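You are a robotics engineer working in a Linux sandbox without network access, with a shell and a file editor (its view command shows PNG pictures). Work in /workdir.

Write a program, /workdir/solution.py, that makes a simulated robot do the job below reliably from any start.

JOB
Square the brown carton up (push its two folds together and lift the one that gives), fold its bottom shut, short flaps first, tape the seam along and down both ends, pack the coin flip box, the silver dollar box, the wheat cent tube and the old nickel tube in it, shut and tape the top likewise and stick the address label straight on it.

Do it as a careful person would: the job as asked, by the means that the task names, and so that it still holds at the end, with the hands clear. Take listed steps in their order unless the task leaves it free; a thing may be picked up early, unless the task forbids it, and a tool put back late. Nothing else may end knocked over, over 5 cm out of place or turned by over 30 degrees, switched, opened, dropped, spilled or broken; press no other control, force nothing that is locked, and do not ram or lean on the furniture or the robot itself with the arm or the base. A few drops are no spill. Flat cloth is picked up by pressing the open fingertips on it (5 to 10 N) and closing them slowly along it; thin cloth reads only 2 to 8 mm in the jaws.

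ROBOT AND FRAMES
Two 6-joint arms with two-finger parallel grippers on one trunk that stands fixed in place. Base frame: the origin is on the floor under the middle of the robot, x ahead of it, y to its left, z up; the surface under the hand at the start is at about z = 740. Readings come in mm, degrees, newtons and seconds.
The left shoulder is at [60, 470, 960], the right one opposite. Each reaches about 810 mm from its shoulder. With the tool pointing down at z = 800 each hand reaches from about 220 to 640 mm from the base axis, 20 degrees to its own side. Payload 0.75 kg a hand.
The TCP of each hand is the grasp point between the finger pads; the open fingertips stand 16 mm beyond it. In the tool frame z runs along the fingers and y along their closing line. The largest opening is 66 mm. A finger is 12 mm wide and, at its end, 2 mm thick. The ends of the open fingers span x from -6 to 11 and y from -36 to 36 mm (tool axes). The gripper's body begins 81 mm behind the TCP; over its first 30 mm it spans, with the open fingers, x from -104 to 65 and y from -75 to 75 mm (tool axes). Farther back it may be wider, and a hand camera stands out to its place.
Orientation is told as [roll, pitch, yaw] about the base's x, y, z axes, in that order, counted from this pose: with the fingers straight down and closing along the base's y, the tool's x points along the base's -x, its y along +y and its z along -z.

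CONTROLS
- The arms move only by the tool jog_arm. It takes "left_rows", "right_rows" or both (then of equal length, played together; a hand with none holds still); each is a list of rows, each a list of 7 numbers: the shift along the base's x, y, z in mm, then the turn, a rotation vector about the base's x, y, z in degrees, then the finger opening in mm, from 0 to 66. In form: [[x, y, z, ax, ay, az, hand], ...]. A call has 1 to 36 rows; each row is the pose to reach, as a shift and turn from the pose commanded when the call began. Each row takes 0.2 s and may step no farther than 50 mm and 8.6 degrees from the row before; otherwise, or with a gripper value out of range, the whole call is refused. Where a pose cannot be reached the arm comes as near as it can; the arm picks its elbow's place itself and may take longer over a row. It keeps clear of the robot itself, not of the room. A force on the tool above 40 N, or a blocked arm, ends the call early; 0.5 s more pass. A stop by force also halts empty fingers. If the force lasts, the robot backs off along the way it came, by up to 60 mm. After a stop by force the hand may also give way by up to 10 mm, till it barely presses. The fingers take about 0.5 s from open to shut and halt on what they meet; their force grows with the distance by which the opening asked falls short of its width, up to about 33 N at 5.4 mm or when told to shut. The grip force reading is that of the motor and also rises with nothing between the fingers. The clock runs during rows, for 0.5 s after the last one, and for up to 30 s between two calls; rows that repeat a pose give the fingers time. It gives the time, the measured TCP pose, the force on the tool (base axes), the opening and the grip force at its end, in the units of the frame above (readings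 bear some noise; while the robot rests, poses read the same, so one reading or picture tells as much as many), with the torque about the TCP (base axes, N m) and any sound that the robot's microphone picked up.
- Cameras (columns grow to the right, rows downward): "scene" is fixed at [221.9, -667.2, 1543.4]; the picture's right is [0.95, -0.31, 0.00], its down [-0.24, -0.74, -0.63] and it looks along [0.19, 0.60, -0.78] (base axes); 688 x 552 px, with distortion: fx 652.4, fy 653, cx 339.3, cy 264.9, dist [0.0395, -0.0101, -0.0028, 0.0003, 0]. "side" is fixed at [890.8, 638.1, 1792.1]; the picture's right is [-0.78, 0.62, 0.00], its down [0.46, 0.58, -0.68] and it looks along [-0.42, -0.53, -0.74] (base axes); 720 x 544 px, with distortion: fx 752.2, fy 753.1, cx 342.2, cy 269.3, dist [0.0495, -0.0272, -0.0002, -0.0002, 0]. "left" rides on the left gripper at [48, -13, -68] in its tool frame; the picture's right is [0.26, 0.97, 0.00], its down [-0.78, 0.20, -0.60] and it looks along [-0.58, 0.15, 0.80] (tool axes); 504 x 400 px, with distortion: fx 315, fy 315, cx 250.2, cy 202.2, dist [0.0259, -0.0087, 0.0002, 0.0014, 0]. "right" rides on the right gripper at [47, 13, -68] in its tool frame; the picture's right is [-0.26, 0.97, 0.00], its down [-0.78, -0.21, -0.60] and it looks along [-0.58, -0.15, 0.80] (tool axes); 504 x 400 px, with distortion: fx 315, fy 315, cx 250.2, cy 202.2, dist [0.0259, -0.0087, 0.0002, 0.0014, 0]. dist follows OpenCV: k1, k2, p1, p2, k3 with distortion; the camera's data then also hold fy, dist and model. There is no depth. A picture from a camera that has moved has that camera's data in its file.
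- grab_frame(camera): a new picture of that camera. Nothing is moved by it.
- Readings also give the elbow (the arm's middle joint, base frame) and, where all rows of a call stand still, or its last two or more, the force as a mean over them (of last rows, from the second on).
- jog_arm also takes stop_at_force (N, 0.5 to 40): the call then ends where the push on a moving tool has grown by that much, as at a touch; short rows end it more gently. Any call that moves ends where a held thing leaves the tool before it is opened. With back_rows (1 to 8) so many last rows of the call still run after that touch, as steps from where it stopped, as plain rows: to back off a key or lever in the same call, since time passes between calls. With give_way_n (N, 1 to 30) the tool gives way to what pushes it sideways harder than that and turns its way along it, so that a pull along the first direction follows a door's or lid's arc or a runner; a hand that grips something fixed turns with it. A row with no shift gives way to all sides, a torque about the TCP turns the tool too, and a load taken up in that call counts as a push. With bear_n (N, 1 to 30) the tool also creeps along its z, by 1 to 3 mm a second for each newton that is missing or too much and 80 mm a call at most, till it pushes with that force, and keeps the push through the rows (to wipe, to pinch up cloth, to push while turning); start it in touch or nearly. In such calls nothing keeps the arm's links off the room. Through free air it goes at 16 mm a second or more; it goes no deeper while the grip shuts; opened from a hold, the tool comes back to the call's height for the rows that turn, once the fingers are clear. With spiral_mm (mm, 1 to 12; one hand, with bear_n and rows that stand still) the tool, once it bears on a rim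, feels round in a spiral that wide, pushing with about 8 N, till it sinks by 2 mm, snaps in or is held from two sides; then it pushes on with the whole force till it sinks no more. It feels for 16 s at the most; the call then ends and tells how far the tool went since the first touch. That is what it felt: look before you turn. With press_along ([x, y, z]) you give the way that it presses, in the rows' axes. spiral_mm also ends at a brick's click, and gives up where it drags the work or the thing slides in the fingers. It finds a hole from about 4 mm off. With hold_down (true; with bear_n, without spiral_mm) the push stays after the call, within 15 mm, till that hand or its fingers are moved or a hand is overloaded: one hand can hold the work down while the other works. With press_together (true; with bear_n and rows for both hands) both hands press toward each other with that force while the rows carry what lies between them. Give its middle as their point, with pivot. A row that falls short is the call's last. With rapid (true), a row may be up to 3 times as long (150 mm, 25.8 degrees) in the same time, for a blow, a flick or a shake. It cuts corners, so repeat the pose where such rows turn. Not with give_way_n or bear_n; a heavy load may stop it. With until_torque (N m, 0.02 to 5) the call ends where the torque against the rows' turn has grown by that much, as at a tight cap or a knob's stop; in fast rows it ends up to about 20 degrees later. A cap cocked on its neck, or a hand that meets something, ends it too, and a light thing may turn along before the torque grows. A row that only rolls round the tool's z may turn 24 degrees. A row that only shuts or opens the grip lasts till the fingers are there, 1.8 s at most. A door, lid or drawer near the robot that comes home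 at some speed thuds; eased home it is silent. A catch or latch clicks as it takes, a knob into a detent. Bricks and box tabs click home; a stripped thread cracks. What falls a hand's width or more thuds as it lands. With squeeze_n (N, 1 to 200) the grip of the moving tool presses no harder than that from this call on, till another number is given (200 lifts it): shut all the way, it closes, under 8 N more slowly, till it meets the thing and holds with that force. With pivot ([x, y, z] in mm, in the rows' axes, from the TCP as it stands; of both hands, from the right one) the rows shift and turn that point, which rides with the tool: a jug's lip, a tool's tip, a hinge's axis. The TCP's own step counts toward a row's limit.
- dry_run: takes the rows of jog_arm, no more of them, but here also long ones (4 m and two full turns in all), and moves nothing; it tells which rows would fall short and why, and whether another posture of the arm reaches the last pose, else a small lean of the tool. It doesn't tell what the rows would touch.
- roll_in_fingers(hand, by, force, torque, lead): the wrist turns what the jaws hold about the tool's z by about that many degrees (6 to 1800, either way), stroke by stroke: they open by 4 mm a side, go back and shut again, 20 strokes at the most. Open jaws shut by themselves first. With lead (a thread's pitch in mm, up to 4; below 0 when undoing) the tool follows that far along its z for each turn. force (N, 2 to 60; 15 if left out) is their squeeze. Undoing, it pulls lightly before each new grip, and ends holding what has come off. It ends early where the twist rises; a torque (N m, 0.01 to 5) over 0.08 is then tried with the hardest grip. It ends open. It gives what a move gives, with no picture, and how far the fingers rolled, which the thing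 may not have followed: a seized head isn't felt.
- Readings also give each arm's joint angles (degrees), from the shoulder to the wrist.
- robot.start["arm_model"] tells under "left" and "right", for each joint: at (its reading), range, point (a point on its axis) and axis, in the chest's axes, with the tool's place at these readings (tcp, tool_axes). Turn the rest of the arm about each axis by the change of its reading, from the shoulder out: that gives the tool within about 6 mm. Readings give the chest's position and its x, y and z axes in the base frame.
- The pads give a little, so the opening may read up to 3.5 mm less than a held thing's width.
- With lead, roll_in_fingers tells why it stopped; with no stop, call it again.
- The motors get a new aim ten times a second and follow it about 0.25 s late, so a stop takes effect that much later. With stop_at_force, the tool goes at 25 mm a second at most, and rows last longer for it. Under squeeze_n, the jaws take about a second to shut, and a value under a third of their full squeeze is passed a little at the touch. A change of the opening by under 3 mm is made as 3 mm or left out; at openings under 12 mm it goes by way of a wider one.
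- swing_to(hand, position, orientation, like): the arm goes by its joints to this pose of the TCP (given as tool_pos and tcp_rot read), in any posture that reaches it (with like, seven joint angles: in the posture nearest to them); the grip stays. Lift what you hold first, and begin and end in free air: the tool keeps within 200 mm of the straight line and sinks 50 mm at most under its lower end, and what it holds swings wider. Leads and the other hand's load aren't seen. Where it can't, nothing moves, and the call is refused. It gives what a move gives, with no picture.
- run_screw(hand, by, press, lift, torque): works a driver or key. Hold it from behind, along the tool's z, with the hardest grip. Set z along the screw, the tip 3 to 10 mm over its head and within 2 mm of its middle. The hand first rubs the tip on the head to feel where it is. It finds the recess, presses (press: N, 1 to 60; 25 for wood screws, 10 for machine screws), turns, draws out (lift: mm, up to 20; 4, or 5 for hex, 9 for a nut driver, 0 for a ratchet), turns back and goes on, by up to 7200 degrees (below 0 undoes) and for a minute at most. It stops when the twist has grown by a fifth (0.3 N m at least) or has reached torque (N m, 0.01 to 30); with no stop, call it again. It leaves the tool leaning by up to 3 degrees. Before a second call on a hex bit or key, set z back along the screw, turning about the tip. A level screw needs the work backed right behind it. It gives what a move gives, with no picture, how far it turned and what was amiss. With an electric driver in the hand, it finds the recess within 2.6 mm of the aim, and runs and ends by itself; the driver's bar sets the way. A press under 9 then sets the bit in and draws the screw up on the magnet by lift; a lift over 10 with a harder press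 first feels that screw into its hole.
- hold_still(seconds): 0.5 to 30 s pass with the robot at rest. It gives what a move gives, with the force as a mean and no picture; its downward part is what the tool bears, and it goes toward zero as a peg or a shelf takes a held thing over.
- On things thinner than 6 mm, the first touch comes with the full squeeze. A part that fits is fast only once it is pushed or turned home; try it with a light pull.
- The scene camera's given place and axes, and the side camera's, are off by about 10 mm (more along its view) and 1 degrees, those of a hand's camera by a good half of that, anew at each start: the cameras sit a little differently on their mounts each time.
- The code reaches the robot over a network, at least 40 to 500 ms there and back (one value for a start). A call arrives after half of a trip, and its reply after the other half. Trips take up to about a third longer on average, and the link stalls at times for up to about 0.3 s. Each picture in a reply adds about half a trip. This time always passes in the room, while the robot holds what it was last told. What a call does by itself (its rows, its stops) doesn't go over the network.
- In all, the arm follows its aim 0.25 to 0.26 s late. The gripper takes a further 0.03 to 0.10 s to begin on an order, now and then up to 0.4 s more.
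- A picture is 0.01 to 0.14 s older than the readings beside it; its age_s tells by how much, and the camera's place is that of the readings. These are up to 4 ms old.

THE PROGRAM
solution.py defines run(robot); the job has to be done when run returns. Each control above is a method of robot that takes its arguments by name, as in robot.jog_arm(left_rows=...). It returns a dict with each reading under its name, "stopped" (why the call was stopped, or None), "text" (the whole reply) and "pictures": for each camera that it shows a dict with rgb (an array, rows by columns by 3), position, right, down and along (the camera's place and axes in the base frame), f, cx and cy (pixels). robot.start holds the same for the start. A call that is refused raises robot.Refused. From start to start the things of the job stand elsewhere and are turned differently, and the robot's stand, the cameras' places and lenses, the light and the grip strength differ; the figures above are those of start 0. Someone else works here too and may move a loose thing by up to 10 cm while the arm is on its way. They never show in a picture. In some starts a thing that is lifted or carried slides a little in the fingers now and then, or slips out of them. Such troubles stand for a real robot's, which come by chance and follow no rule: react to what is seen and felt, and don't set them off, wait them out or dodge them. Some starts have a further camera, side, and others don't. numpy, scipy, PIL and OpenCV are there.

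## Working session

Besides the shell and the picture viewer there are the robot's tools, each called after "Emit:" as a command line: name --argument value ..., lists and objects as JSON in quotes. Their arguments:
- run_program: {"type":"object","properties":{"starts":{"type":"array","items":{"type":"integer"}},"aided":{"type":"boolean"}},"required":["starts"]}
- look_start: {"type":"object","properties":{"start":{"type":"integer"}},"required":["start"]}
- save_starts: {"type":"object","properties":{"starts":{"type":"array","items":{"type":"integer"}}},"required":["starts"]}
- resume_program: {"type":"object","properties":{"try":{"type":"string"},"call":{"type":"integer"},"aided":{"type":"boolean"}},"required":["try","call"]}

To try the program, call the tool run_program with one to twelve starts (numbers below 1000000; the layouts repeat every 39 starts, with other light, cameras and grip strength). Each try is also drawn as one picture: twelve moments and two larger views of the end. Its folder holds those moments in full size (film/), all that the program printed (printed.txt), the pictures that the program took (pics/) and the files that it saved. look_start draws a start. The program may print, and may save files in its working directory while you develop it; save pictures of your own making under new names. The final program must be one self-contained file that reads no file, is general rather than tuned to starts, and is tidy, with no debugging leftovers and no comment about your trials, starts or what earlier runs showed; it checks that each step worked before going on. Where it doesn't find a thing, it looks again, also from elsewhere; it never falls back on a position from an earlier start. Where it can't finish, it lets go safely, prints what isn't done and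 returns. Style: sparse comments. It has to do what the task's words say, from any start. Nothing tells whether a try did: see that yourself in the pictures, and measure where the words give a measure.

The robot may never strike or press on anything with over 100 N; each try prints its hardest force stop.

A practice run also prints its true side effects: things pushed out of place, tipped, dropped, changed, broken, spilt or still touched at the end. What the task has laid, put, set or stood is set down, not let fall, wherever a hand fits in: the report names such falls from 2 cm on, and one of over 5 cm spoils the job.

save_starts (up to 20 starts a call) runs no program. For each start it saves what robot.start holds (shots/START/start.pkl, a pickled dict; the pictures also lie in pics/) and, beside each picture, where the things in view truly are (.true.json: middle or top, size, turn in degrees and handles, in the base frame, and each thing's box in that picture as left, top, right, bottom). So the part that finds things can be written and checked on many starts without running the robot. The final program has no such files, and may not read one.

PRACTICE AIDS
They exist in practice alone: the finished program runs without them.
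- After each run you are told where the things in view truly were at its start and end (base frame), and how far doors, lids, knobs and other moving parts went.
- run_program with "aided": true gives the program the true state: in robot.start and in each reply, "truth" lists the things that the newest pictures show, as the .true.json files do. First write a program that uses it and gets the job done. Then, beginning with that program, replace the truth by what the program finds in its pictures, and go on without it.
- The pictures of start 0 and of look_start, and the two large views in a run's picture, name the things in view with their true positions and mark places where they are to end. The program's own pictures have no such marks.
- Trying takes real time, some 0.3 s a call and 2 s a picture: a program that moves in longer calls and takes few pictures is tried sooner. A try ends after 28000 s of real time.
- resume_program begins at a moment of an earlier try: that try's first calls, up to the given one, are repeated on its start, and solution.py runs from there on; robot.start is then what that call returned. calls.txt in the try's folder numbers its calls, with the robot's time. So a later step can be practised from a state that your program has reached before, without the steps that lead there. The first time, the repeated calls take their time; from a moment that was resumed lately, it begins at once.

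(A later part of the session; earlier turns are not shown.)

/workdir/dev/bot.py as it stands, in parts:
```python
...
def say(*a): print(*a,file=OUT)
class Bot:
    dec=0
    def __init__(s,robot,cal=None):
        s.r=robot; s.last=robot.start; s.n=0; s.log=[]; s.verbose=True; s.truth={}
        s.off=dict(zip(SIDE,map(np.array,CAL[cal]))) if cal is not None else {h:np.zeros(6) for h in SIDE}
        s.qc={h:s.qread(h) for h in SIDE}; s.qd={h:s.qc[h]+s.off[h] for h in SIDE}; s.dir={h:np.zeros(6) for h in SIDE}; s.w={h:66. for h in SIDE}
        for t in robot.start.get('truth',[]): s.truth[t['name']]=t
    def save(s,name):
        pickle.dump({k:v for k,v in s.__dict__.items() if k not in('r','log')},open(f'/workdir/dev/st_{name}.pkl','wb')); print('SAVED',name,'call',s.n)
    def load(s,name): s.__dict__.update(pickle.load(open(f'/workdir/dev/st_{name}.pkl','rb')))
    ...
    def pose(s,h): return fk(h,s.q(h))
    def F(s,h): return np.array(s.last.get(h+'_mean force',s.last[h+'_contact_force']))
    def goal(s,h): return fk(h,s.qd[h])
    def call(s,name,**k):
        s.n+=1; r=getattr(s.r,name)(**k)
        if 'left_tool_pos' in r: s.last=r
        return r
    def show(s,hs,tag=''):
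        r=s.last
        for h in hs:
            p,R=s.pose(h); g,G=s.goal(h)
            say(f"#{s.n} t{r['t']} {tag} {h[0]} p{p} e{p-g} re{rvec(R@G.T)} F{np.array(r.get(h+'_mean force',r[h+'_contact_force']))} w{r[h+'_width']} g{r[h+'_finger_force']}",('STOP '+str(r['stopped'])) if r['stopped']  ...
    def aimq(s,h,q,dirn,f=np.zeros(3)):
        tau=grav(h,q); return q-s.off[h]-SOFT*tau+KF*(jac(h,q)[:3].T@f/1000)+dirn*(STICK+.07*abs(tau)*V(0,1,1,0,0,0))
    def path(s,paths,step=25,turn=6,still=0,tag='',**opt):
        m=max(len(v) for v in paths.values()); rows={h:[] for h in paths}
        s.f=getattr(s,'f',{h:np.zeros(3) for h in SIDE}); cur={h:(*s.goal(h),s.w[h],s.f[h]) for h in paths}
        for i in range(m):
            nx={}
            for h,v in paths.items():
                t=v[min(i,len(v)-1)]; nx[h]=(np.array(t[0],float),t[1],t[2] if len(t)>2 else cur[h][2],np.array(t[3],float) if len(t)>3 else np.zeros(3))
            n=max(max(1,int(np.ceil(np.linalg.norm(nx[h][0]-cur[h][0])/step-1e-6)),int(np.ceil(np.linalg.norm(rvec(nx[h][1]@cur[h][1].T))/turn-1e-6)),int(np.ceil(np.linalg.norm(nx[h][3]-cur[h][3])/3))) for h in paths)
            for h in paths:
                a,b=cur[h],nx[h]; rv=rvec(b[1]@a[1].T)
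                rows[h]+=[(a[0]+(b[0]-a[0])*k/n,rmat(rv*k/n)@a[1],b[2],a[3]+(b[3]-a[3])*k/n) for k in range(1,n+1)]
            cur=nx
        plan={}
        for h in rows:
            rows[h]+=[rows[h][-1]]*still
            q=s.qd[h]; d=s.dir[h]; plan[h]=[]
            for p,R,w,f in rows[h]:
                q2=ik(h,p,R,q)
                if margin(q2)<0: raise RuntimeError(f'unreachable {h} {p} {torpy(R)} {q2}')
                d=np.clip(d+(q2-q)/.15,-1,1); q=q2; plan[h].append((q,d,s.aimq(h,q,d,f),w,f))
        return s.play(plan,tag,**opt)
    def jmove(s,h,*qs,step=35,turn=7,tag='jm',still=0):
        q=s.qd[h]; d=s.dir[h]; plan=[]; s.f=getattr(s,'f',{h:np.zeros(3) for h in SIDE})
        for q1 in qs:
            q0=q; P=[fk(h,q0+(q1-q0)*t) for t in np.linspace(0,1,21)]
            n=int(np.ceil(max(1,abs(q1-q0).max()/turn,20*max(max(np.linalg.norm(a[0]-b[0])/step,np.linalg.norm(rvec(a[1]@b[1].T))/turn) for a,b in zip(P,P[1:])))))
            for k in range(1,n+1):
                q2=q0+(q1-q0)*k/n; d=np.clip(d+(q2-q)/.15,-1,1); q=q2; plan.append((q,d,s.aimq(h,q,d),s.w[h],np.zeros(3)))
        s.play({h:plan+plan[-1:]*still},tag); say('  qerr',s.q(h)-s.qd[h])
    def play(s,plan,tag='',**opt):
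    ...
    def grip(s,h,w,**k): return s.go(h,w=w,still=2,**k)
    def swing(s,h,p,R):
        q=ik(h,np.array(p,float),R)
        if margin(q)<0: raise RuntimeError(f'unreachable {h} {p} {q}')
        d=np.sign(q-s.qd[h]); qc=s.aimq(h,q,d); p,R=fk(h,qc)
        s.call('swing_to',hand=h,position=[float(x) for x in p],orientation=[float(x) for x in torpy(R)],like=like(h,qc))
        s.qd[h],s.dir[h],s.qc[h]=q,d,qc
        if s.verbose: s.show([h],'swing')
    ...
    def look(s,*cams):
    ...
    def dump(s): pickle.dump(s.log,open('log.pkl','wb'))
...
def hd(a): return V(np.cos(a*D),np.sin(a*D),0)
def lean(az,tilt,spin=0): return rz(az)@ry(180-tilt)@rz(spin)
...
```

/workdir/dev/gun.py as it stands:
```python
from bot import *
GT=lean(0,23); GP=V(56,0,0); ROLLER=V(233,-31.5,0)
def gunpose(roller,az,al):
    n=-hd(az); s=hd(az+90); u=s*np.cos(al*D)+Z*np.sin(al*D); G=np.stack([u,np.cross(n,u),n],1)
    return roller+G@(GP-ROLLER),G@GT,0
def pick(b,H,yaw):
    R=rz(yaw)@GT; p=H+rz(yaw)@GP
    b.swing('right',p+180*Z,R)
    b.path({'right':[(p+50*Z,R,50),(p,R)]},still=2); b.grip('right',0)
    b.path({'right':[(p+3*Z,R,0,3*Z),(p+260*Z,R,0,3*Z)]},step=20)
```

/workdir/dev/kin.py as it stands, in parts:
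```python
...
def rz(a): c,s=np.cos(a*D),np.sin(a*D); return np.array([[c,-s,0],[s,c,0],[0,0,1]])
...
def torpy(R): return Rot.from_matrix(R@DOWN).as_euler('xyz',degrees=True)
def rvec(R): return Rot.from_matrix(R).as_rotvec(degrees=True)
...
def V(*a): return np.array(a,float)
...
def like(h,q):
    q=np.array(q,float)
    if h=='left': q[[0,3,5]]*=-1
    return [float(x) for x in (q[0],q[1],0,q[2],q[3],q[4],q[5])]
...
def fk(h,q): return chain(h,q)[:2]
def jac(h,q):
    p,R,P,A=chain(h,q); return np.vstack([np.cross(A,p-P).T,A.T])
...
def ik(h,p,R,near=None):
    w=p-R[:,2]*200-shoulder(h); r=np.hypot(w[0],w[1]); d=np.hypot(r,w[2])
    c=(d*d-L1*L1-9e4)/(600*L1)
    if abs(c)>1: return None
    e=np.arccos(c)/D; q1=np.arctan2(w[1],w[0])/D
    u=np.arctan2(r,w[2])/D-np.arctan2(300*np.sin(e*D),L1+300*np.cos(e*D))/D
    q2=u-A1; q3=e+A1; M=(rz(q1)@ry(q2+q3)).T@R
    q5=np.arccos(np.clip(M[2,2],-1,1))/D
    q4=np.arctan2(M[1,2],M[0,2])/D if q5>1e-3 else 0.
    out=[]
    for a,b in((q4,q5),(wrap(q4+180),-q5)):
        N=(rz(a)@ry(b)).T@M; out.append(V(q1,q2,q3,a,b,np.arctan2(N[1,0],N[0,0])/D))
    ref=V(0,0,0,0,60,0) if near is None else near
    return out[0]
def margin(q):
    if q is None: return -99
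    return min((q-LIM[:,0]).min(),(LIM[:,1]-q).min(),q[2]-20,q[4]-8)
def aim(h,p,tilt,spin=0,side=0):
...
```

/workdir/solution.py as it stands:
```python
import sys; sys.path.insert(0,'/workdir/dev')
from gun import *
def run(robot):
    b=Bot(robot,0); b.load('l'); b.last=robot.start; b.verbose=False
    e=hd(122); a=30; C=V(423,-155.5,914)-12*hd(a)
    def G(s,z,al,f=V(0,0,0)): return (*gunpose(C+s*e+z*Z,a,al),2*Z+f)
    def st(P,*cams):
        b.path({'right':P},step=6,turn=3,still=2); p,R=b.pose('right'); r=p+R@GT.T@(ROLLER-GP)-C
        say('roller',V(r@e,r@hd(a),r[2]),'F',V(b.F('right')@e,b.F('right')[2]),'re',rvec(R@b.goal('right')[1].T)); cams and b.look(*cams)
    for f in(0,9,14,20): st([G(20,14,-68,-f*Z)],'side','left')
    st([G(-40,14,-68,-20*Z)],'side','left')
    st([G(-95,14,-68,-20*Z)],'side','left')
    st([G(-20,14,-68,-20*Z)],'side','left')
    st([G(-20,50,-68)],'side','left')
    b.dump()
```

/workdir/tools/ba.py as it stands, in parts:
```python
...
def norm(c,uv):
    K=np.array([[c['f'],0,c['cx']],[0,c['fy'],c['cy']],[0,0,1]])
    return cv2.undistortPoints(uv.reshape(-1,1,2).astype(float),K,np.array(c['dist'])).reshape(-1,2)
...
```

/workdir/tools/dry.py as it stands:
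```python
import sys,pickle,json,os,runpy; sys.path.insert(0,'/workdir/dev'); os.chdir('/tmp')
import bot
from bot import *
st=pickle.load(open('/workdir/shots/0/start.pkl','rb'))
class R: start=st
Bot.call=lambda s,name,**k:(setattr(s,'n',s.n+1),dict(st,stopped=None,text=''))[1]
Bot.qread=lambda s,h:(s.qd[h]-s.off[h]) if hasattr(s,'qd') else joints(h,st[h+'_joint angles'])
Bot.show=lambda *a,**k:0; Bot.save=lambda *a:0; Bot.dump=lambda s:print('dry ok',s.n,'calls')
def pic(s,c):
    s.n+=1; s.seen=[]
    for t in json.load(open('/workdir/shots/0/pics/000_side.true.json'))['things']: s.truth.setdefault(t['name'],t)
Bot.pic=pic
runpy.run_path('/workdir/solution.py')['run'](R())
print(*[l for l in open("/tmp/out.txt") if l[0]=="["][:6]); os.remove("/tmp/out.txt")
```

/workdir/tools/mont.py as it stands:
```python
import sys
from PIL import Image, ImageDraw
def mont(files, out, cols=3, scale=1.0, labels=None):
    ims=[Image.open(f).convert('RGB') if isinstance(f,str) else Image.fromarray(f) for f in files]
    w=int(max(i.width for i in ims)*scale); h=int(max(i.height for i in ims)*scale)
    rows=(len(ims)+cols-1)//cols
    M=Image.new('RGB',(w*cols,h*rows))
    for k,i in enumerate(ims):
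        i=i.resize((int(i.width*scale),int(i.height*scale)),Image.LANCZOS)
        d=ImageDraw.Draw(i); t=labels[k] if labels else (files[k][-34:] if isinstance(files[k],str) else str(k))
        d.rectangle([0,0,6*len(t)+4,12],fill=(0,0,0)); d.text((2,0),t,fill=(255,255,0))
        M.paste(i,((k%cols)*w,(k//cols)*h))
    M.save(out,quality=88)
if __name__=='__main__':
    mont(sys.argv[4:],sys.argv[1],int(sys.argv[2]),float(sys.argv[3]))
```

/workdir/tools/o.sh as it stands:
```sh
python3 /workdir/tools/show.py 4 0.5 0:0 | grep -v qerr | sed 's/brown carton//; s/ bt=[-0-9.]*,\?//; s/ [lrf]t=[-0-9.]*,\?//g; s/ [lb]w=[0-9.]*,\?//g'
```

View /workdir/start0/pics/000_scene.png

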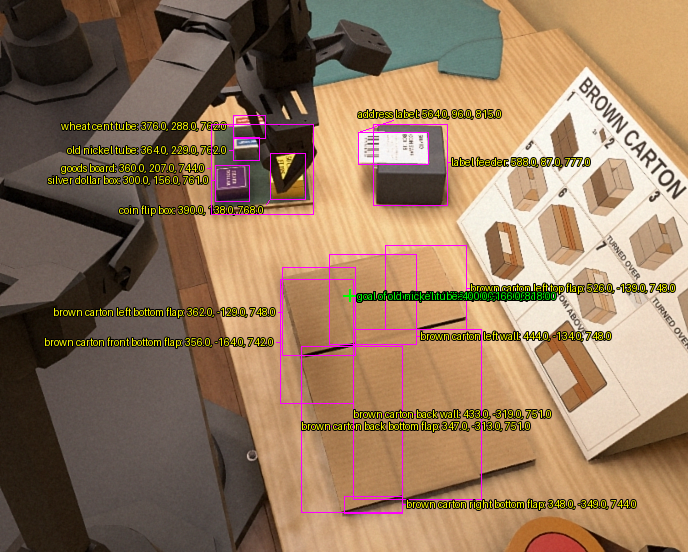

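```bash
cd /workdir; cat tools/crop.py tools/show.py tools/lay.py; cat runs/044_start0/solution.py; cat runs/043_start0/solution.py; cat runs/042_start0/solution.py
```

```text
import sys,glob,os,cv2,numpy as np
# crop.py cam x0 y0 x1 y1 scale cols [slice] [run]
cam=sys.argv[1]; x0,y0,x1,y1=map(int,sys.argv[2:6]); sc=float(sys.argv[6]); cols=int(sys.argv[7])
run=sorted(glob.glob('/workdir/runs/*'),key=os.path.getmtime)[-1] if len(sys.argv)<10 else glob.glob('/workdir/runs/'+sys.argv[9]+'*')[0]
os.path.exists('/workdir/v/a.jpg') and os.remove('/workdir/v/a.jpg')
f=[x for x in sorted(glob.glob(run+f'/pics/*_{cam}.png'),key=lambda x:int(os.path.basename(x).split('_')[0])) if not os.path.basename(x).startswith('000')]
sel=sys.argv[8] if len(sys.argv)>8 else ':'
f=eval('f['+sel+']') if ':' in sel else [f[int(i)] for i in sel.split(',') if -len(f)<=int(i)<len(f)]
ims=[]
for x in f:
    im=cv2.resize(cv2.imread(x)[y0:y1,x0:x1],None,fx=sc,fy=sc,interpolation=cv2.INTER_CUBIC if sc>1 else cv2.INTER_AREA); cv2.putText(im,os.path.basename(x)[:-4],(2,12),0,.45,(0,255,255),1); ims.append(im)
while len(ims)%cols: ims.append(ims[0]*0)
cv2.imwrite('/workdir/v/a.jpg',np.vstack([np.hstack(ims[i:i+cols]) for i in range(0,len(ims),cols)]))
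import sys,glob,os; sys.path.insert(0,'/workdir/tools')
from mont import mont
run=sorted(glob.glob('/workdir/runs/*'),key=os.path.getmtime)[-1] if len(sys.argv)<5 else glob.glob('/workdir/runs/'+sys.argv[4]+'*')[0]
f=[x for x in sorted(glob.glob(run+'/pics/*.png')) if not os.path.basename(x).startswith('000')]
os.path.exists('/workdir/v/a.jpg') and os.remove('/workdir/v/a.jpg')
sel=sys.argv[3] if len(sys.argv)>3 else ':'
if ':' in sel: f=eval('f['+sel+']')
else: f=[f[int(i)] for i in sel.split(',') if -len(f)<=int(i)<len(f)]
if f: mont(f,'/workdir/v/a.jpg',int(sys.argv[1]),float(sys.argv[2]),[os.path.basename(x) for x in f])
print(run)
if len(sys.argv)<5 and os.path.exists(run+'/out.txt'): print(open(run+'/out.txt').read())
import json,glob,numpy as np,cv2
def things(s):
    T={}
    for f in glob.glob(f'/workdir/shots/{s}/pics/*.true.json'):
        for t in json.load(open(f))['things']: T[t['name']]=t
    if 'brown carton' not in T and 'brown carton back wall' in T:
        t=T['brown carton back wall']; c=np.array(t['centre']); p=np.array(t['pivot']); a=p-c; a[2]=0; a/=np.linalg.norm(a)
        T['brown carton']=dict(centre=list(c-150*a),yaw=float(np.degrees(np.arctan2(a[1],a[0]))))
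    return T
if __name__=='__main__':
    ims=[]
    for s in range(39):
        T=things(s); im=np.full((170,250,3),255,np.uint8); P=lambda p:(int(110-p[1]/6),int(165-(p[0]-0)/6))
        def rect(c,sx,sy,yaw,col):
            a=np.array([np.cos(np.radians(yaw)),np.sin(np.radians(yaw))]); b=np.array([-a[1],a[0]]); c=np.array(c[:2])
            cv2.polylines(im,[np.array([P(c+a*i*sx/2+b*j*sy/2) for i,j in((1,1),(1,-1),(-1,-1),(-1,1))])],True,col,1,cv2.LINE_AA)
        for y in(470,-470): cv2.circle(im,P((60,y)),100,(220,220,220)); cv2.circle(im,P((60,y)),3,(0,0,0))
        for n,col in(('goods board',(0,140,0)),('label feeder',(0,0,0)),('red tape gun',(0,0,255)),('carton leaflet',(255,0,0))):
            if n in T: t=T[n]; rect(t['centre'],*t['size'][:2],t['yaw'],col)
        t=T['brown carton']; a=np.array([np.cos(np.radians(t['yaw'])),np.sin(np.radians(t['yaw']))]); rect(np.array(t['centre'][:2])+75*a,370,246,t['yaw'],(0,100,180))
        cv2.putText(im,str(s),(2,14),0,.5,(0,0,0)); im[-1]=0; im[:,-1]=0; ims.append(im)
    ims+=[ims[0]*0]*3
    cv2.imwrite('/workdir/v/a.jpg',np.vstack([np.hstack(ims[i:i+6]) for i in range(0,42,6)]))
    print([ (s,things(s)['carton leaflet']['size']) for s in range(39) if 'carton leaflet' in things(s)][:3])
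import sys; sys.path.insert(0,'/workdir/dev')
from gun import *
def run(robot):
    b=Bot(robot,0); b.load('k'); b.last=robot.start; b.verbose=False
    e=hd(122); a=32; C=V(423,-155.5,914)-16*hd(a)
    def G(s,z,al,f=V(0,0,0)): return (*gunpose(C+s*e+z*Z,a,al),2*Z+f)
    def st(P,*cams):
        b.path({'right':P},step=6,turn=3,still=2); p,R=b.pose('right'); r=p+R@GT.T@(ROLLER-GP)-C
        say('roller',V(r@e,r@hd(a),r[2]),'F',b.F('right')@e,b.F('right')[2],'re',rvec(R@b.goal('right')[1].T)); cams and b.look(*cams)
    for f in(0,4,8,11): st([G(-126,-50,-55,f*e)])
    b.look('scene')
    st([G(-126,-10,-55,11*e)],'scene')
    st([G(-112-14*np.cos(t*D),14*np.sin(t*D),-55-t/6,9*(e*np.cos(t*D)-Z*np.sin(t*D))) for t in(0,22,45,68,90)]+[G(-90,14,-70,-9*Z)],'side','scene')
    st([G(20,14,-70,-9*Z)],'side','scene','left')
    b.save('l'); b.dump()
import sys; sys.path.insert(0,'/workdir/dev')
from gun import *
def run(robot):
    b=Bot(robot,0); b.load('j'); b.last=robot.start; b.verbose=False
    C=V(423,-155.5,914); e=hd(122); a=32
    R=rz(16)@GT; p=V(379,-621,769)+rz(16)@GP
    b.jmove('right',ik('right',p+250*Z,R)); b.path({'right':[(p+50*Z,R,50),(p,R)]},still=2); b.grip('right',0)
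    b.path({'right':[(p+3*Z,R,0,3*Z),(p+260*Z,R,0,3*Z)]},step=20)
    def G(s,z,al,f=V(0,0,0)): return (*gunpose(C+s*e+z*Z,a,al),3.5*Z+f)
    b.jmove('right',ik('right',*G(-175,20,-55)[:2])); b.path({'right':[G(-160,-50,-55)]},still=2); b.show(['right']); b.look('side','scene','right'); b.save('k')
    def st(P,*cams):
        b.path({'right':P},step=6,turn=3,still=2); b.show(['right']); say('  q',b.q('right')); b.look(*cams)
    st([G(-126,-50,-55),G(-126,-50,-55,4*e)],'scene')
    st([G(-126,-5,-55,4*e)],'scene')
    st([G(-112-14*np.cos(t*D),14*np.sin(t*D),-55-t/6,4*(e*np.cos(t*D)-Z*np.sin(t*D))) for t in(0,22,45,68,90)]+[G(-90,14,-70,-4*Z)],'side','scene')
    st([G(20,14,-70,-4*Z)],'side','scene','left')
    b.save('l'); b.dump()
import sys; sys.path.insert(0,'/workdir/dev')
from fold import *
def run(robot):
    b=Bot(robot,0); b.load('i'); b.last=robot.start; b.verbose=False
    C,e=V(432,-106,912),hd(146); m=np.cross(Z,e); G=frame(-Z,m); P=C+75*m+55*Z
    b.path({'right':[(P+70*Z,G,40),(P,G,40)]}); b.grip('right',0)
    C,e=V(425,-160,912),hd(122); m=np.cross(Z,e); G2=frame(-Z,m); P2=C+75*m+55*Z
    b.path({'right':[(P+10*Z,G,0,.9*Z),(P2+10*Z,G2,0,.9*Z),(P2,G2,0)]},step=10,turn=4,still=1); b.grip('right',40); b.path({'right':[(P2+80*Z,G2),(V(340,-300,1060),G2)]})
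    if os.getcwd()!='/tmp': C,e,th=boxframe(b)
    long1(b,C,e)
    if os.getcwd()!='/tmp': C,e,th=boxframe(b)
    longL(b,C,e,tilt=50); b.pic('scene')
    b.save('j'); b.dump()
```

```bash
cd /workdir; python3 - <<'E'
import re
s=open('dev/kin.py').read()
s=s.replace("""    ref=V(0,0,0,0,60,0) if near is None else near
    return out[0]""","""    return out[0 if near is None or near[4]>=0 else 1]""").replace("q[2]-20,q[4]-8)","q[2]-20,abs(q[4])-8)")
open('dev/kin.py','w').write(s)
s=open('dev/bot.py').read()
s=s.replace("KF*(jac(h,q)[:3].T@f/1000)","KF*(jac(h,q).T@six(f)/1000)")
s=s.replace("np.array(t[3],float) if len(t)>3 else np.zeros(3))","six(t[3]) if len(t)>3 else np.zeros(6))").replace("cur={h:(*s.goal(h),s.w[h],s.f[h]) for h in paths}","cur={h:(*s.goal(h),s.w[h],six(s.f[h])) for h in paths}").replace("np.linalg.norm(nx[h][3]-cur[h][3])/3","np.linalg.norm((nx[h][3]-cur[h][3])[:3])/3")
s=s.replace("class Bot:","def six(f): return np.r_[f,0,0,0] if len(f)==3 else np.array(f,float)\nclass Bot:")
s=s.replace("""    def swing(s,h,p,R):
        q=ik(h,np.array(p,float),R)""","""    def swing(s,h,p,R,br=1):
        q=ik(h,np.array(p,float),R,V(0,0,0,0,br,0))""")
open('dev/bot.py','w').write(s)
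E
cat > dev/gun.py <<'E'
from bot import *
GT=lean(0,0,180); GP=V(52,0,-3); ROLLER=V(233,-31.5,0); NEG=V(0,0,0,0,-1,0)
def gunpose(roller,az,al,f=V(0,0,0)):
    n=-hd(az); s=hd(az+90); u=s*np.cos(al*D)+Z*np.sin(al*D); G=np.stack([u,np.cross(n,u),n],1)
    d=G@(ROLLER-GP)
    return roller-d,G@GT,0,np.r_[f+2.5*Z,np.cross(d,f)+np.cross(G@V(45,17,0),2.5*Z)]
E
cat > solution.py <<'E'
import sys; sys.path.insert(0,'/workdir/dev')
from gun import *
def run(robot):
    b=Bot(robot,0); b.load('j'); b.last=robot.start; b.verbose=False
    C=V(423,-155.5,914); e=hd(122); a=32
    R=rz(16)@GT; p=V(379,-621,769)+rz(16)@GP
    b.jmove('right',ik('right',p+250*Z,R)); b.path({'right':[(p+50*Z,R,50),(p,R)]},still=2); b.grip('right',0); b.look('side','right')
    b.path({'right':[(p+3*Z,R,0,3*Z),(p+300*Z,R,0,3*Z)]},step=20); b.look('side','right')
    def G(s,z,al,f=V(0,0,0)): return gunpose(C+s*e+z*Z,a,al,f)
    say(b.q('right'),ik('right',*G(-200,40,-55)[:2],NEG))
    b.swing('right',*G(-200,40,-55)[:2],br=-1); b.show(['right']); say(b.q('right'))
    b.path({'right':[G(-160,-50,-55)]},still=2); b.show(['right']); b.look('side','scene','right'); b.save('k')
    b.dump()
E
python3 tools/dry.py
```

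```text
dry ok 192 calls
[-20.3   6.6  80.6   0.   92.8 143.7] [-10.6  12.  109.5 -60.4 -51.1  82.9]
 [-10.6  12.  109.5 -60.4 -51.1  82.9]
```

Emit:
resume_program --try "042_start0" --call 179 --aided true

```text
start 0: the program crashed; ended at 270 s after 9 calls; force stops 0; side effects: swap carton back bottom is still touched; swap carton front bottom is still touched; tape gun is still touched; picture: runs/046_start0/film.png
truly, at the start (base frame, mm): brown carton middle [442.0, -169.0, 742.0], turned -94.0 degrees; coin flip box middle [390.0, 138.0, 768.0], turned -101.0 degrees; brown carton inside top [400.0, -166.0, 818.0], turned -94.0 degrees; silver dollar box middle [300.0, 156.0, 761.0], turned -101.0 degrees; wheat cent tube middle [376.0, 288.0, 762.0], turned -101.0 degrees; old nickel tube middle [364.0, 229.0, 762.0], turned -101.0 degrees; address label middle [564.0, 96.0, 815.0], turned -111.0 degrees; goods board middle [360.0, 207.0, 744.0], turned -101.0 degrees; brown carton left bottom flap middle [362.0, -129.0, 748.0], turned to 0.0 degrees (shut 90.0, open 0.0); brown carton front bottom flap middle [356.0, -164.0, 742.0], turned to 0.0 degrees (shut 90.0, open 0.0); brown carton left wall middle [444.0, -134.0, 748.0], turned to 2.0 degrees (shut 90.0, open 0.0); brown carton back bottom flap middle [347.0, -313.0, 751.0], turned to 0.0 degrees (shut 90.0, open 0.0); brown carton back wall middle [433.0, -319.0, 751.0], turned to 178.0 degrees (shut 90.0, open 0.0); label feeder middle [588.0, 87.0, 777.0], turned -111.0 degrees; brown carton left top flap middle [526.0, -139.0, 748.0], turned to 0.0 degrees (shut 90.0, open 0.0); brown carton right bottom flap middle [348.0, -349.0, 744.0], turned to -0.0 degrees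 (shut 90.0, open 0.0)
truly, at the end (base frame, mm): brown carton middle [489.0, -116.0, 864.0], turned 122.0 degrees; coin flip box middle [390.0, 140.0, 768.0], turned -102.0 degrees; brown carton inside top [424.0, -157.0, 906.0], turned 122.0 degrees; silver dollar box middle [300.0, 156.0, 761.0], turned -101.0 degrees; wheat cent tube middle [376.0, 288.0, 762.0], turned -101.0 degrees; old nickel tube middle [364.0, 229.0, 762.0], turned -101.0 degrees; address label middle [564.0, 96.0, 815.0], turned -111.0 degrees; brown carton right bottom flap middle [382.0, -92.0, 905.0], turned to 94.1 degrees (shut 90.0, open 0.0); red tape gun middle [463.0, -577.0, 1064.0], turned 16.0 degrees; brown carton right wall middle [363.0, -59.0, 864.0], turned to 87.4 degrees (shut 90.0, open 0.0); brown carton front bottom flap middle [457.0, -136.0, 912.0], turned to 90.3 degrees (shut 90.0, open 0.0); brown carton back bottom flap middle [388.0, -172.0, 912.0], turned to 90.4 degrees (shut 90.0, open 0.0); brown carton back wall middle [355.0, -192.0, 864.0], turned to 92.6 degrees (shut 90.0, open 0.0); brown carton left bottom flap middle [462.0, -216.0, 908.0], turned to 91.0 degrees (shut 90.0, open 0.0); brown carton right top flap middle [363.0, -59.0, 781.0], turned to -0.0 degrees (shut 90.0, open 0.0); brown carton front top flap middle [490.0, -116.0, 778.0], turned to -1.5 degrees (shut 90.0, open 0.0)
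truly, parts that move: brown carton left bottom flap turns from 90 (shut) to 0 (open) degrees: 0 at the start, 0 to 91 on the way, 91 at the end; brown carton front bottom flap turns from 90 (shut) to 0 (open) degrees: 0 at the start, 0 to 90.3 on the way, 90.3 at the end; brown carton left wall turns from 90 (shut) to 0 (open) degrees: 2 at the start, 2 to 87.4 on the way, 87.4 at the end; brown carton back bottom flap turns from 90 (shut) to 0 (open) degrees: 0 at the start, 0 to 90.4 on the way, 90.4 at the end; brown carton back wall turns from 90 (shut) to 0 (open) degrees: 178 at the start, 92.6 to 178 on the way, 92.6 at the end; brown carton left top flap turns from 90 (shut) to 0 (open) degrees: 0 at the start, 0 to 0 on the way, 0 at the end; brown carton right bottom flap turns from 90 (shut) to 0 (open) degrees: -0 at the start, -0 to 94.1 on the way, 94.1 at the end; brown carton right wall turns from 90 (shut) to 0 (open) degrees: 87.4 at the start, 87.4 to 87.4 on the way, 87.4 at the end
Traceback (most recent call last):
  File "solution.py", line 11, in run
    b.swing('right',*G(-200,40,-55)[:2],br=-1); b.show(['right']); say(b.q('right'))
    ~~~~~~~^^^^^^^^^^^^^^^^^^^^^^^^^^^^^^^^^^^
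  File "/workdir/dev/bot.py", line 92, in swing
    s.call('swing_to',hand=h,position=[float(x) for x in p],orientation=[float(x) for x in torpy(R)],like=like(h,qc))
    ~~~~~~^^^^^^^^^^^^^^^^^^^^^^^^^^^^^^^^^^^^^^^^^^^^^^^^^^^^^^^^^^^^^^^^^^^^^^^^^^^^^^^^^^^^^^^^^^^^^^^^^^^^^^^^^^^
  File "/workdir/dev/bot.py", line 27, in call
    s.n+=1; r=getattr(s.r,name)(**k)
              ~~~~~~~~~~~~~~~~~^^^^^
Refused: it found no way there; nothing moved
```

```bash
cd /workdir; sh tools/o.sh; python3 tools/show.py 3 0.6 -4: >/dev/null
```

```text
/workdir/runs/046_start0
#184 LOOK [489, -116, 864] y122 t90, bb=90, fb=90, lb=91, rb=94, rw=87, red tape gun[464, -577, 769] y15 t0 intool [-53.6  -0.7   8.1] [ 40.5 -18.5   6.4]
#187 LOOK [489, -116, 864] y122 t90, bb=90, fb=90, lb=91, rb=94, rw=87, red tape gun[463, -577, 1064] y16 t1 intool [-54.3   0.8   8.1] [ 39.2 -17.    6.5]
[-19.6   7.8  77.9  -0.7  95.8 144.3] [-10.6  12.  109.5 -60.4 -51.1  82.9]
```

View /workdir/v/a.jpg

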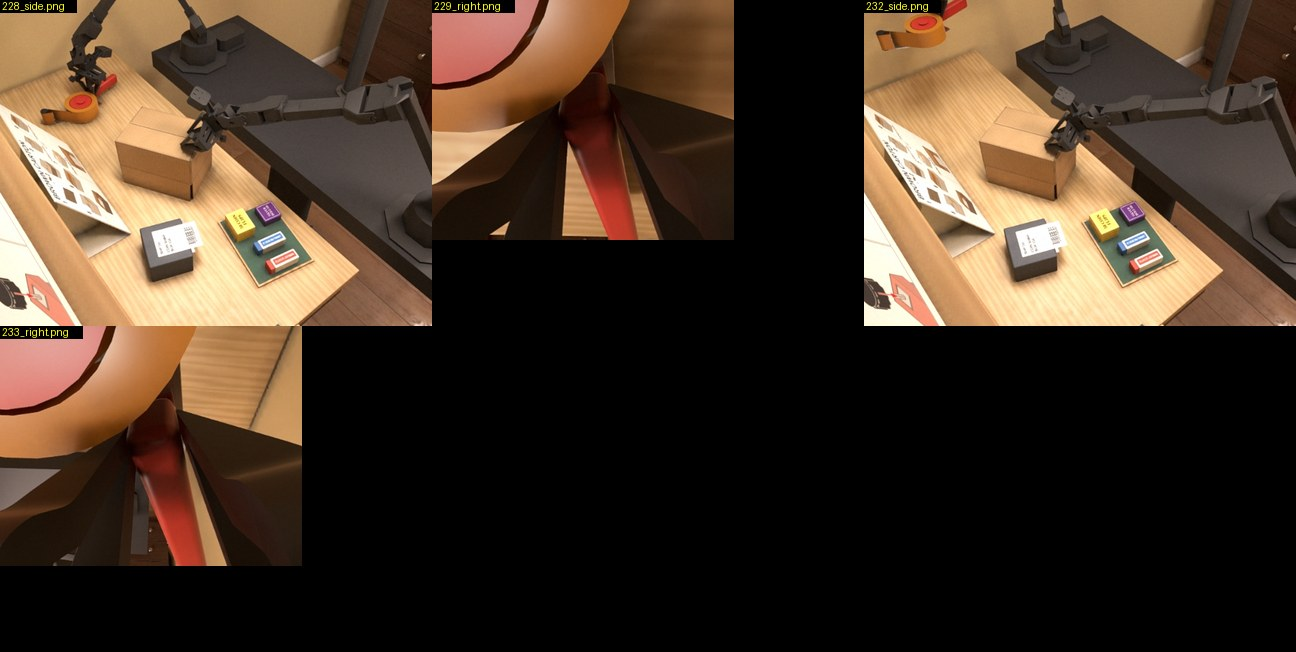

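```bash
cd /workdir; python3 - <<'E'
s=open('dev/bot.py').read()
s=s.replace("""    def pic(s,c):""","""    def swingq(s,h,q):
        d=np.sign(q-s.qd[h]); qc=s.aimq(h,q,d); p,R=fk(h,qc)
        s.call('swing_to',hand=h,position=[float(x) for x in p],orientation=[float(x) for x in torpy(R)],like=like(h,qc))
        s.qd[h],s.dir[h],s.qc[h]=q,d,qc
    def settle(s,h,tol=1.5,n=3):
        for i in range(n):
            e=s.qd[h]-s.q(h); p,R=s.pose(h); g,G=s.goal(h); say('settle',p-g,rvec(R@G.T),e)
            if np.linalg.norm(p-g)<tol and np.linalg.norm(rvec(R@G.T))<1: break
            qc=s.qc[h]+e*.9; v=s.verbose; s.verbose=False
            s.play({h:[(s.qd[h],s.dir[h],qc,s.w[h],s.f[h])]*2}); s.verbose=v
    def pic(s,c):""")
open('dev/bot.py','w').write(s)
E
cat > solution.py <<'E'
import sys; sys.path.insert(0,'/workdir/dev')
from gun import *
def run(robot):
    b=Bot(robot,0); b.load('j'); b.last=robot.start; b.verbose=False
    C=V(423,-155.5,914); e=hd(122); a=32
    R=rz(16)@GT; p=V(379,-621,769)+rz(16)@GP
    b.jmove('right',ik('right',p+250*Z,R)); b.path({'right':[(p+50*Z,R,50),(p,R)]},still=2); b.show(['right']); b.settle('right'); b.grip('right',0); b.look('side','right')
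    b.path({'right':[(p+3*Z,R,0,3*Z),(p+300*Z,R,0,3*Z)]},step=20); b.look('side','right')
    def G(s,z,al,f=V(0,0,0)): return gunpose(C+s*e+z*Z,a,al,f)
    b.jmove('right',V(-15,-25,115,-30,15,110)); b.pic('side'); b.swingq('right',V(-15,-25,115,-30,-15,110)); say(b.q('right'))
    b.jmove('right',ik('right',*G(-200,40,-55)[:2],NEG)); b.show(['right']); say(b.q('right'))
    b.path({'right':[G(-160,-50,-55)]},still=2); b.show(['right']); b.look('side','scene','right'); b.save('k')
    b.dump()
E
python3 tools/dry.py
```

```text
dry ok 195 calls
[-15. -25. 115. -30. -15. 110.]
 [-10.6  12.  109.5 -60.4 -51.1  82.9]
```

Emit:
resume_program --try "042_start0" --call 179 --aided true

```text
start 0: the program ran to its end; ended at 281 s after 17 calls; force stops 0; side effects: swap carton back bottom is still touched; swap carton front bottom is still touched; tape gun is still touched; tape gun does not stay where it was left; picture: runs/047_start0/film.png
truly, at the start (base frame, mm): brown carton middle [442.0, -169.0, 742.0], turned -94.0 degrees; coin flip box middle [390.0, 138.0, 768.0], turned -101.0 degrees; brown carton inside top [400.0, -166.0, 818.0], turned -94.0 degrees; silver dollar box middle [300.0, 156.0, 761.0], turned -101.0 degrees; wheat cent tube middle [376.0, 288.0, 762.0], turned -101.0 degrees; old nickel tube middle [364.0, 229.0, 762.0], turned -101.0 degrees; address label middle [564.0, 96.0, 815.0], turned -111.0 degrees; goods board middle [360.0, 207.0, 744.0], turned -101.0 degrees; brown carton left bottom flap middle [362.0, -129.0, 748.0], turned to 0.0 degrees (shut 90.0, open 0.0); brown carton front bottom flap middle [356.0, -164.0, 742.0], turned to 0.0 degrees (shut 90.0, open 0.0); brown carton left wall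 middle [444.0, -134.0, 748.0], turned to 2.0 degrees (shut 90.0, open 0.0); brown carton back bottom flap middle [347.0, -313.0, 751.0], turned to 0.0 degrees (shut 90.0, open 0.0); brown carton back wall middle [433.0, -319.0, 751.0], turned to 178.0 degrees (shut 90.0, open 0.0); label feeder middle [588.0, 87.0, 777.0], turned -111.0 degrees; brown carton left top flap middle [526.0, -139.0, 748.0], turned to 0.0 degrees (shut 90.0, open 0.0); brown carton right bottom flap middle [348.0, -349.0, 744.0], turned to -0.0 degrees (shut 90.0, open 0.0)
truly, at the end (base frame, mm): brown carton middle [489.0, -116.0, 864.0], turned 122.0 degrees; coin flip box middle [390.0, 140.0, 768.0], turned -102.0 degrees; brown carton inside top [424.0, -157.0, 906.0], turned 122.0 degrees; silver dollar box middle [300.0, 156.0, 761.0], turned -101.0 degrees; wheat cent tube middle [376.0, 288.0, 762.0], turned -101.0 degrees; old nickel tube middle [364.0, 229.0, 762.0], turned -101.0 degrees; address label middle [564.0, 96.0, 815.0], turned -111.0 degrees; brown carton right bottom flap middle [382.0, -92.0, 905.0], turned to 94.1 degrees (shut 90.0, open 0.0); red tape gun middle [577.0, -394.0, 956.0], turned 123.0 degrees; brown carton right wall middle [363.0, -59.0, 864.0], turned to 87.4 degrees (shut 90.0, open 0.0); brown carton front bottom flap middle [457.0, -136.0, 912.0], turned to 90.3 degrees (shut 90.0, open 0.0); brown carton back bottom flap middle [388.0, -172.0, 912.0], turned to 90.4 degrees (shut 90.0, open 0.0); brown carton back wall middle [355.0, -192.0, 864.0], turned to 92.6 degrees (shut 90.0, open 0.0); brown carton left bottom flap middle [462.0, -216.0, 908.0], turned to 91.0 degrees (shut 90.0, open 0.0); brown carton right top flap middle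 [363.0, -59.0, 781.0], turned to -0.0 degrees (shut 90.0, open 0.0); brown carton front top flap middle [490.0, -116.0, 778.0], turned to -1.5 degrees (shut 90.0, open 0.0)
truly, parts that move: brown carton left bottom flap turns from 90 (shut) to 0 (open) degrees: 0 at the start, 0 to 91 on the way, 91 at the end; brown carton front bottom flap turns from 90 (shut) to 0 (open) degrees: 0 at the start, 0 to 90.3 on the way, 90.3 at the end; brown carton left wall turns from 90 (shut) to 0 (open) degrees: 2 at the start, 2 to 87.4 on the way, 87.4 at the end; brown carton back bottom flap turns from 90 (shut) to 0 (open) degrees: 0 at the start, 0 to 90.4 on the way, 90.4 at the end; brown carton back wall turns from 90 (shut) to 0 (open) degrees: 178 at the start, 92.6 to 178 on the way, 92.6 at the end; brown carton left top flap turns from 90 (shut) to 0 (open) degrees: 0 at the start, 0 to 0 on the way, 0 at the end; brown carton right bottom flap turns from 90 (shut) to 0 (open) degrees: -0 at the start, -0 to 94.1 on the way, 94.1 at the end; brown carton right wall turns from 90 (shut) to 0 (open) degrees: 87.4 at the start, 87.4 to 87.4 on the way, 87.4 at the end
SAVED k call 196
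```

```bash
cd /workdir; sh tools/o.sh; python3 tools/show.py 4 0.5 -4: >/dev/null
```

```text
/workdir/runs/047_start0
#181 t264.0  r p[ 430.5 -605.1  776.6] e[ 1.5  1.6 10.6] re[-0.3  0.9 -0.6] F[ 0.8 -0.3  1.7] w50.3 g0.0 
settle [ 1.5  1.6 10.6] [-0.3  0.9 -0.6] [-0.6  1.   1.   0.9 -2.8 -1.8]
settle [0.  0.4 1.2] [-0.2  0.1  0.3] [-0.2  0.2 -0.   0.4 -0.2 -0.1]
#185 LOOK [489, -116, 864] y122 t90, bb=90, fb=90, lb=91, rb=94, rw=87, red tape gun[460, -576, 770] y15 t1 intool [-52.2  -1.5  -0.7] [ 41.6 -18.3  -2.5]
#188 LOOK [489, -116, 864] y122 t90, bb=90, fb=90, lb=91, rb=94, rw=87, red tape gun[465, -577, 1075] y16 t1 intool [-53.3   0.7  -2.2] [ 40.2 -17.5  -3.4]
[-14.8 -24.  114.9 -30.2 -14.6 108.7]
#192 t278.6  r p[ 599.4 -432.6 1077.5] e[-0.8  0.8 -6.7] re[-0.7  0.5 -0.1] F[-5.8  1.1 -4.3] w21.8 g32.6 
[-10.5  12.2 110.  -60.4 -50.8  82. ]
#193 t280.5  r p[ 579.1 -401.3  993.5] e[ 0.1 -1.8 -0.7] re[-0.6 -0.1 -0.2] F[ 0.4 -0.2 -1.8] w21.8 g33.2 
#196 LOOK [489, -116, 864] y122 t90, bb=90, fb=90, lb=91, rb=94, rw=87, red tape gun[577, -394, 956] y123 t90 intool [-58.8   1.8   2.3] [ 35.1 -15.2   2.2]
```

View /workdir/v/a.jpg

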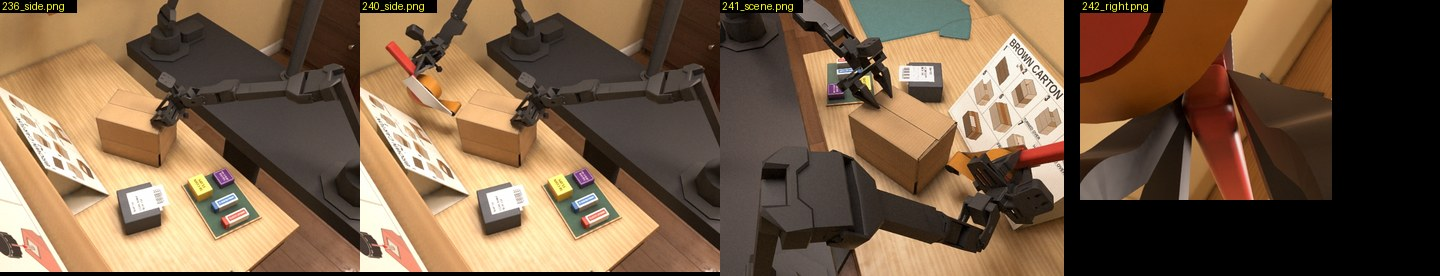

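```bash
cd /workdir; cat > solution.py <<'E'
import sys; sys.path.insert(0,'/workdir/dev')
from gun import *
def run(robot):
    b=Bot(robot,0); b.load('k'); b.last=robot.start; b.verbose=False
    e=hd(122); a=32; C=V(423,-155.5,914)-4*hd(a)
    def G(s,z,al,f=V(0,0,0)): return gunpose(C+s*e+z*Z,a,al,f)
    def st(P,*cams):
        b.path({'right':P},step=6,turn=3,still=2); p,R=b.pose('right'); r=p+R@GT.T@(ROLLER-GP)-C
        say('roller',V(r@e,r@hd(a),r[2]),'F',V(b.F('right')@e,b.F('right')[2]),'re',rvec(R@b.goal('right')[1].T)); cams and b.look(*cams)
    for f in(0,3,6): st([G(-126,-52,-55,f*e)])
    b.look('scene')
    st([G(-126,-10,-55,6*e)],'scene')
    st([G(-112-14*np.cos(t*D),14*np.sin(t*D),-55-t/6,6*(e*np.cos(t*D)-Z*np.sin(t*D))) for t in(0,22,45,68,90)]+[G(-90,14,-70,-6*Z)],'side','scene')
    st([G(20,14,-70,-6*Z)],'side','scene','left'); say(b.pose('left')[0]-C,b.goal('left'))
    b.save('l'); b.dump()
E
python3 tools/dry.py
```

```text
dry ok 209 calls
[-27.6  70.3  15.4] (array([392. , -87.3, 929.4]), array([[-0.3,  0.8,  0.4],
```

Emit:
resume_program --try "047_start0" --call 196 --aided true

```text
start 0: the program ran to its end; ended at 299 s after 13 calls; force stops 0; side effects: swap carton back bottom is still touched; swap carton front bottom is still touched; tape gun is still touched; picture: runs/048_start0/film.png
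truly, at the start (base frame, mm): brown carton middle [442.0, -169.0, 742.0], turned -94.0 degrees; coin flip box middle [390.0, 138.0, 768.0], turned -101.0 degrees; brown carton inside top [400.0, -166.0, 818.0], turned -94.0 degrees; silver dollar box middle [300.0, 156.0, 761.0], turned -101.0 degrees; wheat cent tube middle [376.0, 288.0, 762.0], turned -101.0 degrees; old nickel tube middle [364.0, 229.0, 762.0], turned -101.0 degrees; address label middle [564.0, 96.0, 815.0], turned -111.0 degrees; goods board middle [360.0, 207.0, 744.0], turned -101.0 degrees; brown carton left bottom flap middle [362.0, -129.0, 748.0], turned to 0.0 degrees (shut 90.0, open 0.0); brown carton front bottom flap middle [356.0, -164.0, 742.0], turned to 0.0 degrees (shut 90.0, open 0.0); brown carton left wall middle [444.0, -134.0, 748.0], turned to 2.0 degrees (shut 90.0, open 0.0); brown carton back bottom flap middle [347.0, -313.0, 751.0], turned to 0.0 degrees (shut 90.0, open 0.0); brown carton back wall middle [433.0, -319.0, 751.0], turned to 178.0 degrees (shut 90.0, open 0.0); label feeder middle [588.0, 87.0, 777.0], turned -111.0 degrees; brown carton left top flap middle [526.0, -139.0, 748.0], turned to 0.0 degrees (shut 90.0, open 0.0); brown carton right bottom flap middle [348.0, -349.0, 744.0], turned to -0.0 degrees (shut 90.0, open 0.0)
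truly, at the end (base frame, mm): brown carton middle [504.0, -106.0, 862.0], turned 122.0 degrees; coin flip box middle [390.0, 140.0, 768.0], turned -102.0 degrees; brown carton inside top [439.0, -147.0, 905.0], turned 122.0 degrees; silver dollar box middle [300.0, 156.0, 761.0], turned -101.0 degrees; wheat cent tube middle [376.0, 288.0, 762.0], turned -101.0 degrees; old nickel tube middle [364.0, 229.0, 762.0], turned -101.0 degrees; address label middle [564.0, 96.0, 815.0], turned -111.0 degrees; brown carton right bottom flap middle [397.0, -82.0, 904.0], turned to 94.0 degrees (shut 90.0, open 0.0); red tape gun middle [493.0, -275.0, 1069.0], turned -28.0 degrees; brown carton right wall middle [378.0, -49.0, 862.0], turned to 87.4 degrees (shut 90.0, open 0.0); brown carton back bottom flap middle [403.0, -162.0, 910.0], turned to 90.4 degrees (shut 90.0, open 0.0); brown carton front bottom flap middle [472.0, -127.0, 910.0], turned to 90.3 degrees (shut 90.0, open 0.0); brown carton back wall middle [370.0, -182.0, 863.0], turned to 92.6 degrees (shut 90.0, open 0.0); brown carton left bottom flap middle [477.0, -206.0, 906.0], turned to 91.1 degrees (shut 90.0, open 0.0); brown carton right top flap middle [378.0, -49.0, 780.0], turned to -0.0 degrees (shut 90.0, open 0.0); brown carton back top flap middle [364.0, -186.0, 777.0], turned to -11.3 degrees (shut 90.0, open 0.0)
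truly, parts that move: brown carton left bottom flap turns from 90 (shut) to 0 (open) degrees: 0 at the start, 0 to 91.1 on the way, 91.1 at the end; brown carton front bottom flap turns from 90 (shut) to 0 (open) degrees: 0 at the start, 0 to 90.3 on the way, 90.3 at the end; brown carton left wall turns from 90 (shut) to 0 (open) degrees: 2 at the start, 2 to 87.4 on the way, 87.4 at the end; brown carton back bottom flap turns from 90 (shut) to 0 (open) degrees: 0 at the start, 0 to 90.4 on the way, 90.4 at the end; brown carton back wall turns from 90 (shut) to 0 (open) degrees: 178 at the start, 92.6 to 178 on the way, 92.6 at the end; brown carton left top flap turns from 90 (shut) to 0 (open) degrees: 0 at the start, 0 to 0 on the way, 0 at the end; brown carton right bottom flap turns from 90 (shut) to 0 (open) degrees: -0 at the start, -0 to 94.1 on the way, 94 at the end; brown carton right wall turns from 90 (shut) to 0 (open) degrees: 87.4 at the start, 87.4 to 87.4 on the way, 87.4 at the end
SAVED l call 209
```

```bash
cd /workdir; sh tools/o.sh; python3 tools/show.py 4 0.55 : >/dev/null
```

```text
/workdir/runs/048_start0
roller [-126.6   -0.6  -55.3] F [-3.5 -8.1] re [-0.5  0.1  0.1]
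roller [-125.    -1.   -55.6] F [-4.7 -8.1] re [-0.6 -0.1  0.3]
roller [-124.3   -1.3  -56.2] F [-5.  -6.3] re [-0.9 -0.3  0.6]
#200 LOOK [489, -116, 864] y122 t90, bb=90, fb=90, lb=91, rb=94, rw=87, red tape gun[554, -363, 952] y123 t90 intool [-58.4   2.6   1.8] [ 35.1 -16.1   1.9]
roller [-123.7   -1.8  -20.8] F [-4.3 -9.2] re [-2.  -0.4  1.1]
#202 LOOK [489, -116, 864] y122 t90, bb=90, fb=90, lb=91, rb=94, rw=87, red tape gun[554, -361, 990] y125 t90 intool [-58.7   2.4   1.5] [ 34.3 -16.2   1.6]
roller [-118.7   -5.7   -0.2] F [-7.4 -2.1] re [-3.9 -0.6 -2.1]
#205 LOOK [489, -116, 864] y122 t90, bb=90, fb=90, lb=91, rb=94, rw=87, red tape gun[527, -333, 1040] y125 t89 intool [-58.5   1.2   1. ] [ 35.4 -16.3   0.9]
roller [-64.5   8.7  15.1] F [-14.7  11.7] re [-10.1  -8.4  -5.5]
#209 LOOK [504, -106, 862] y122 t90, bb=90, fb=90, lb=91, rb=94, rw=87, red tape gun[493, -275, 1069] y-28 t96 intool [-53.   14.9  -4.1] [ 33.  -25.1   1. ]
[-26.   70.2  16.1] (array([392. , -87.3, 929.4]), array([[-0.3,  0.8,  0.4],
       [ 0.5,  0.5, -0.6],
       [-0.8, -0. , -0.6]]))
```

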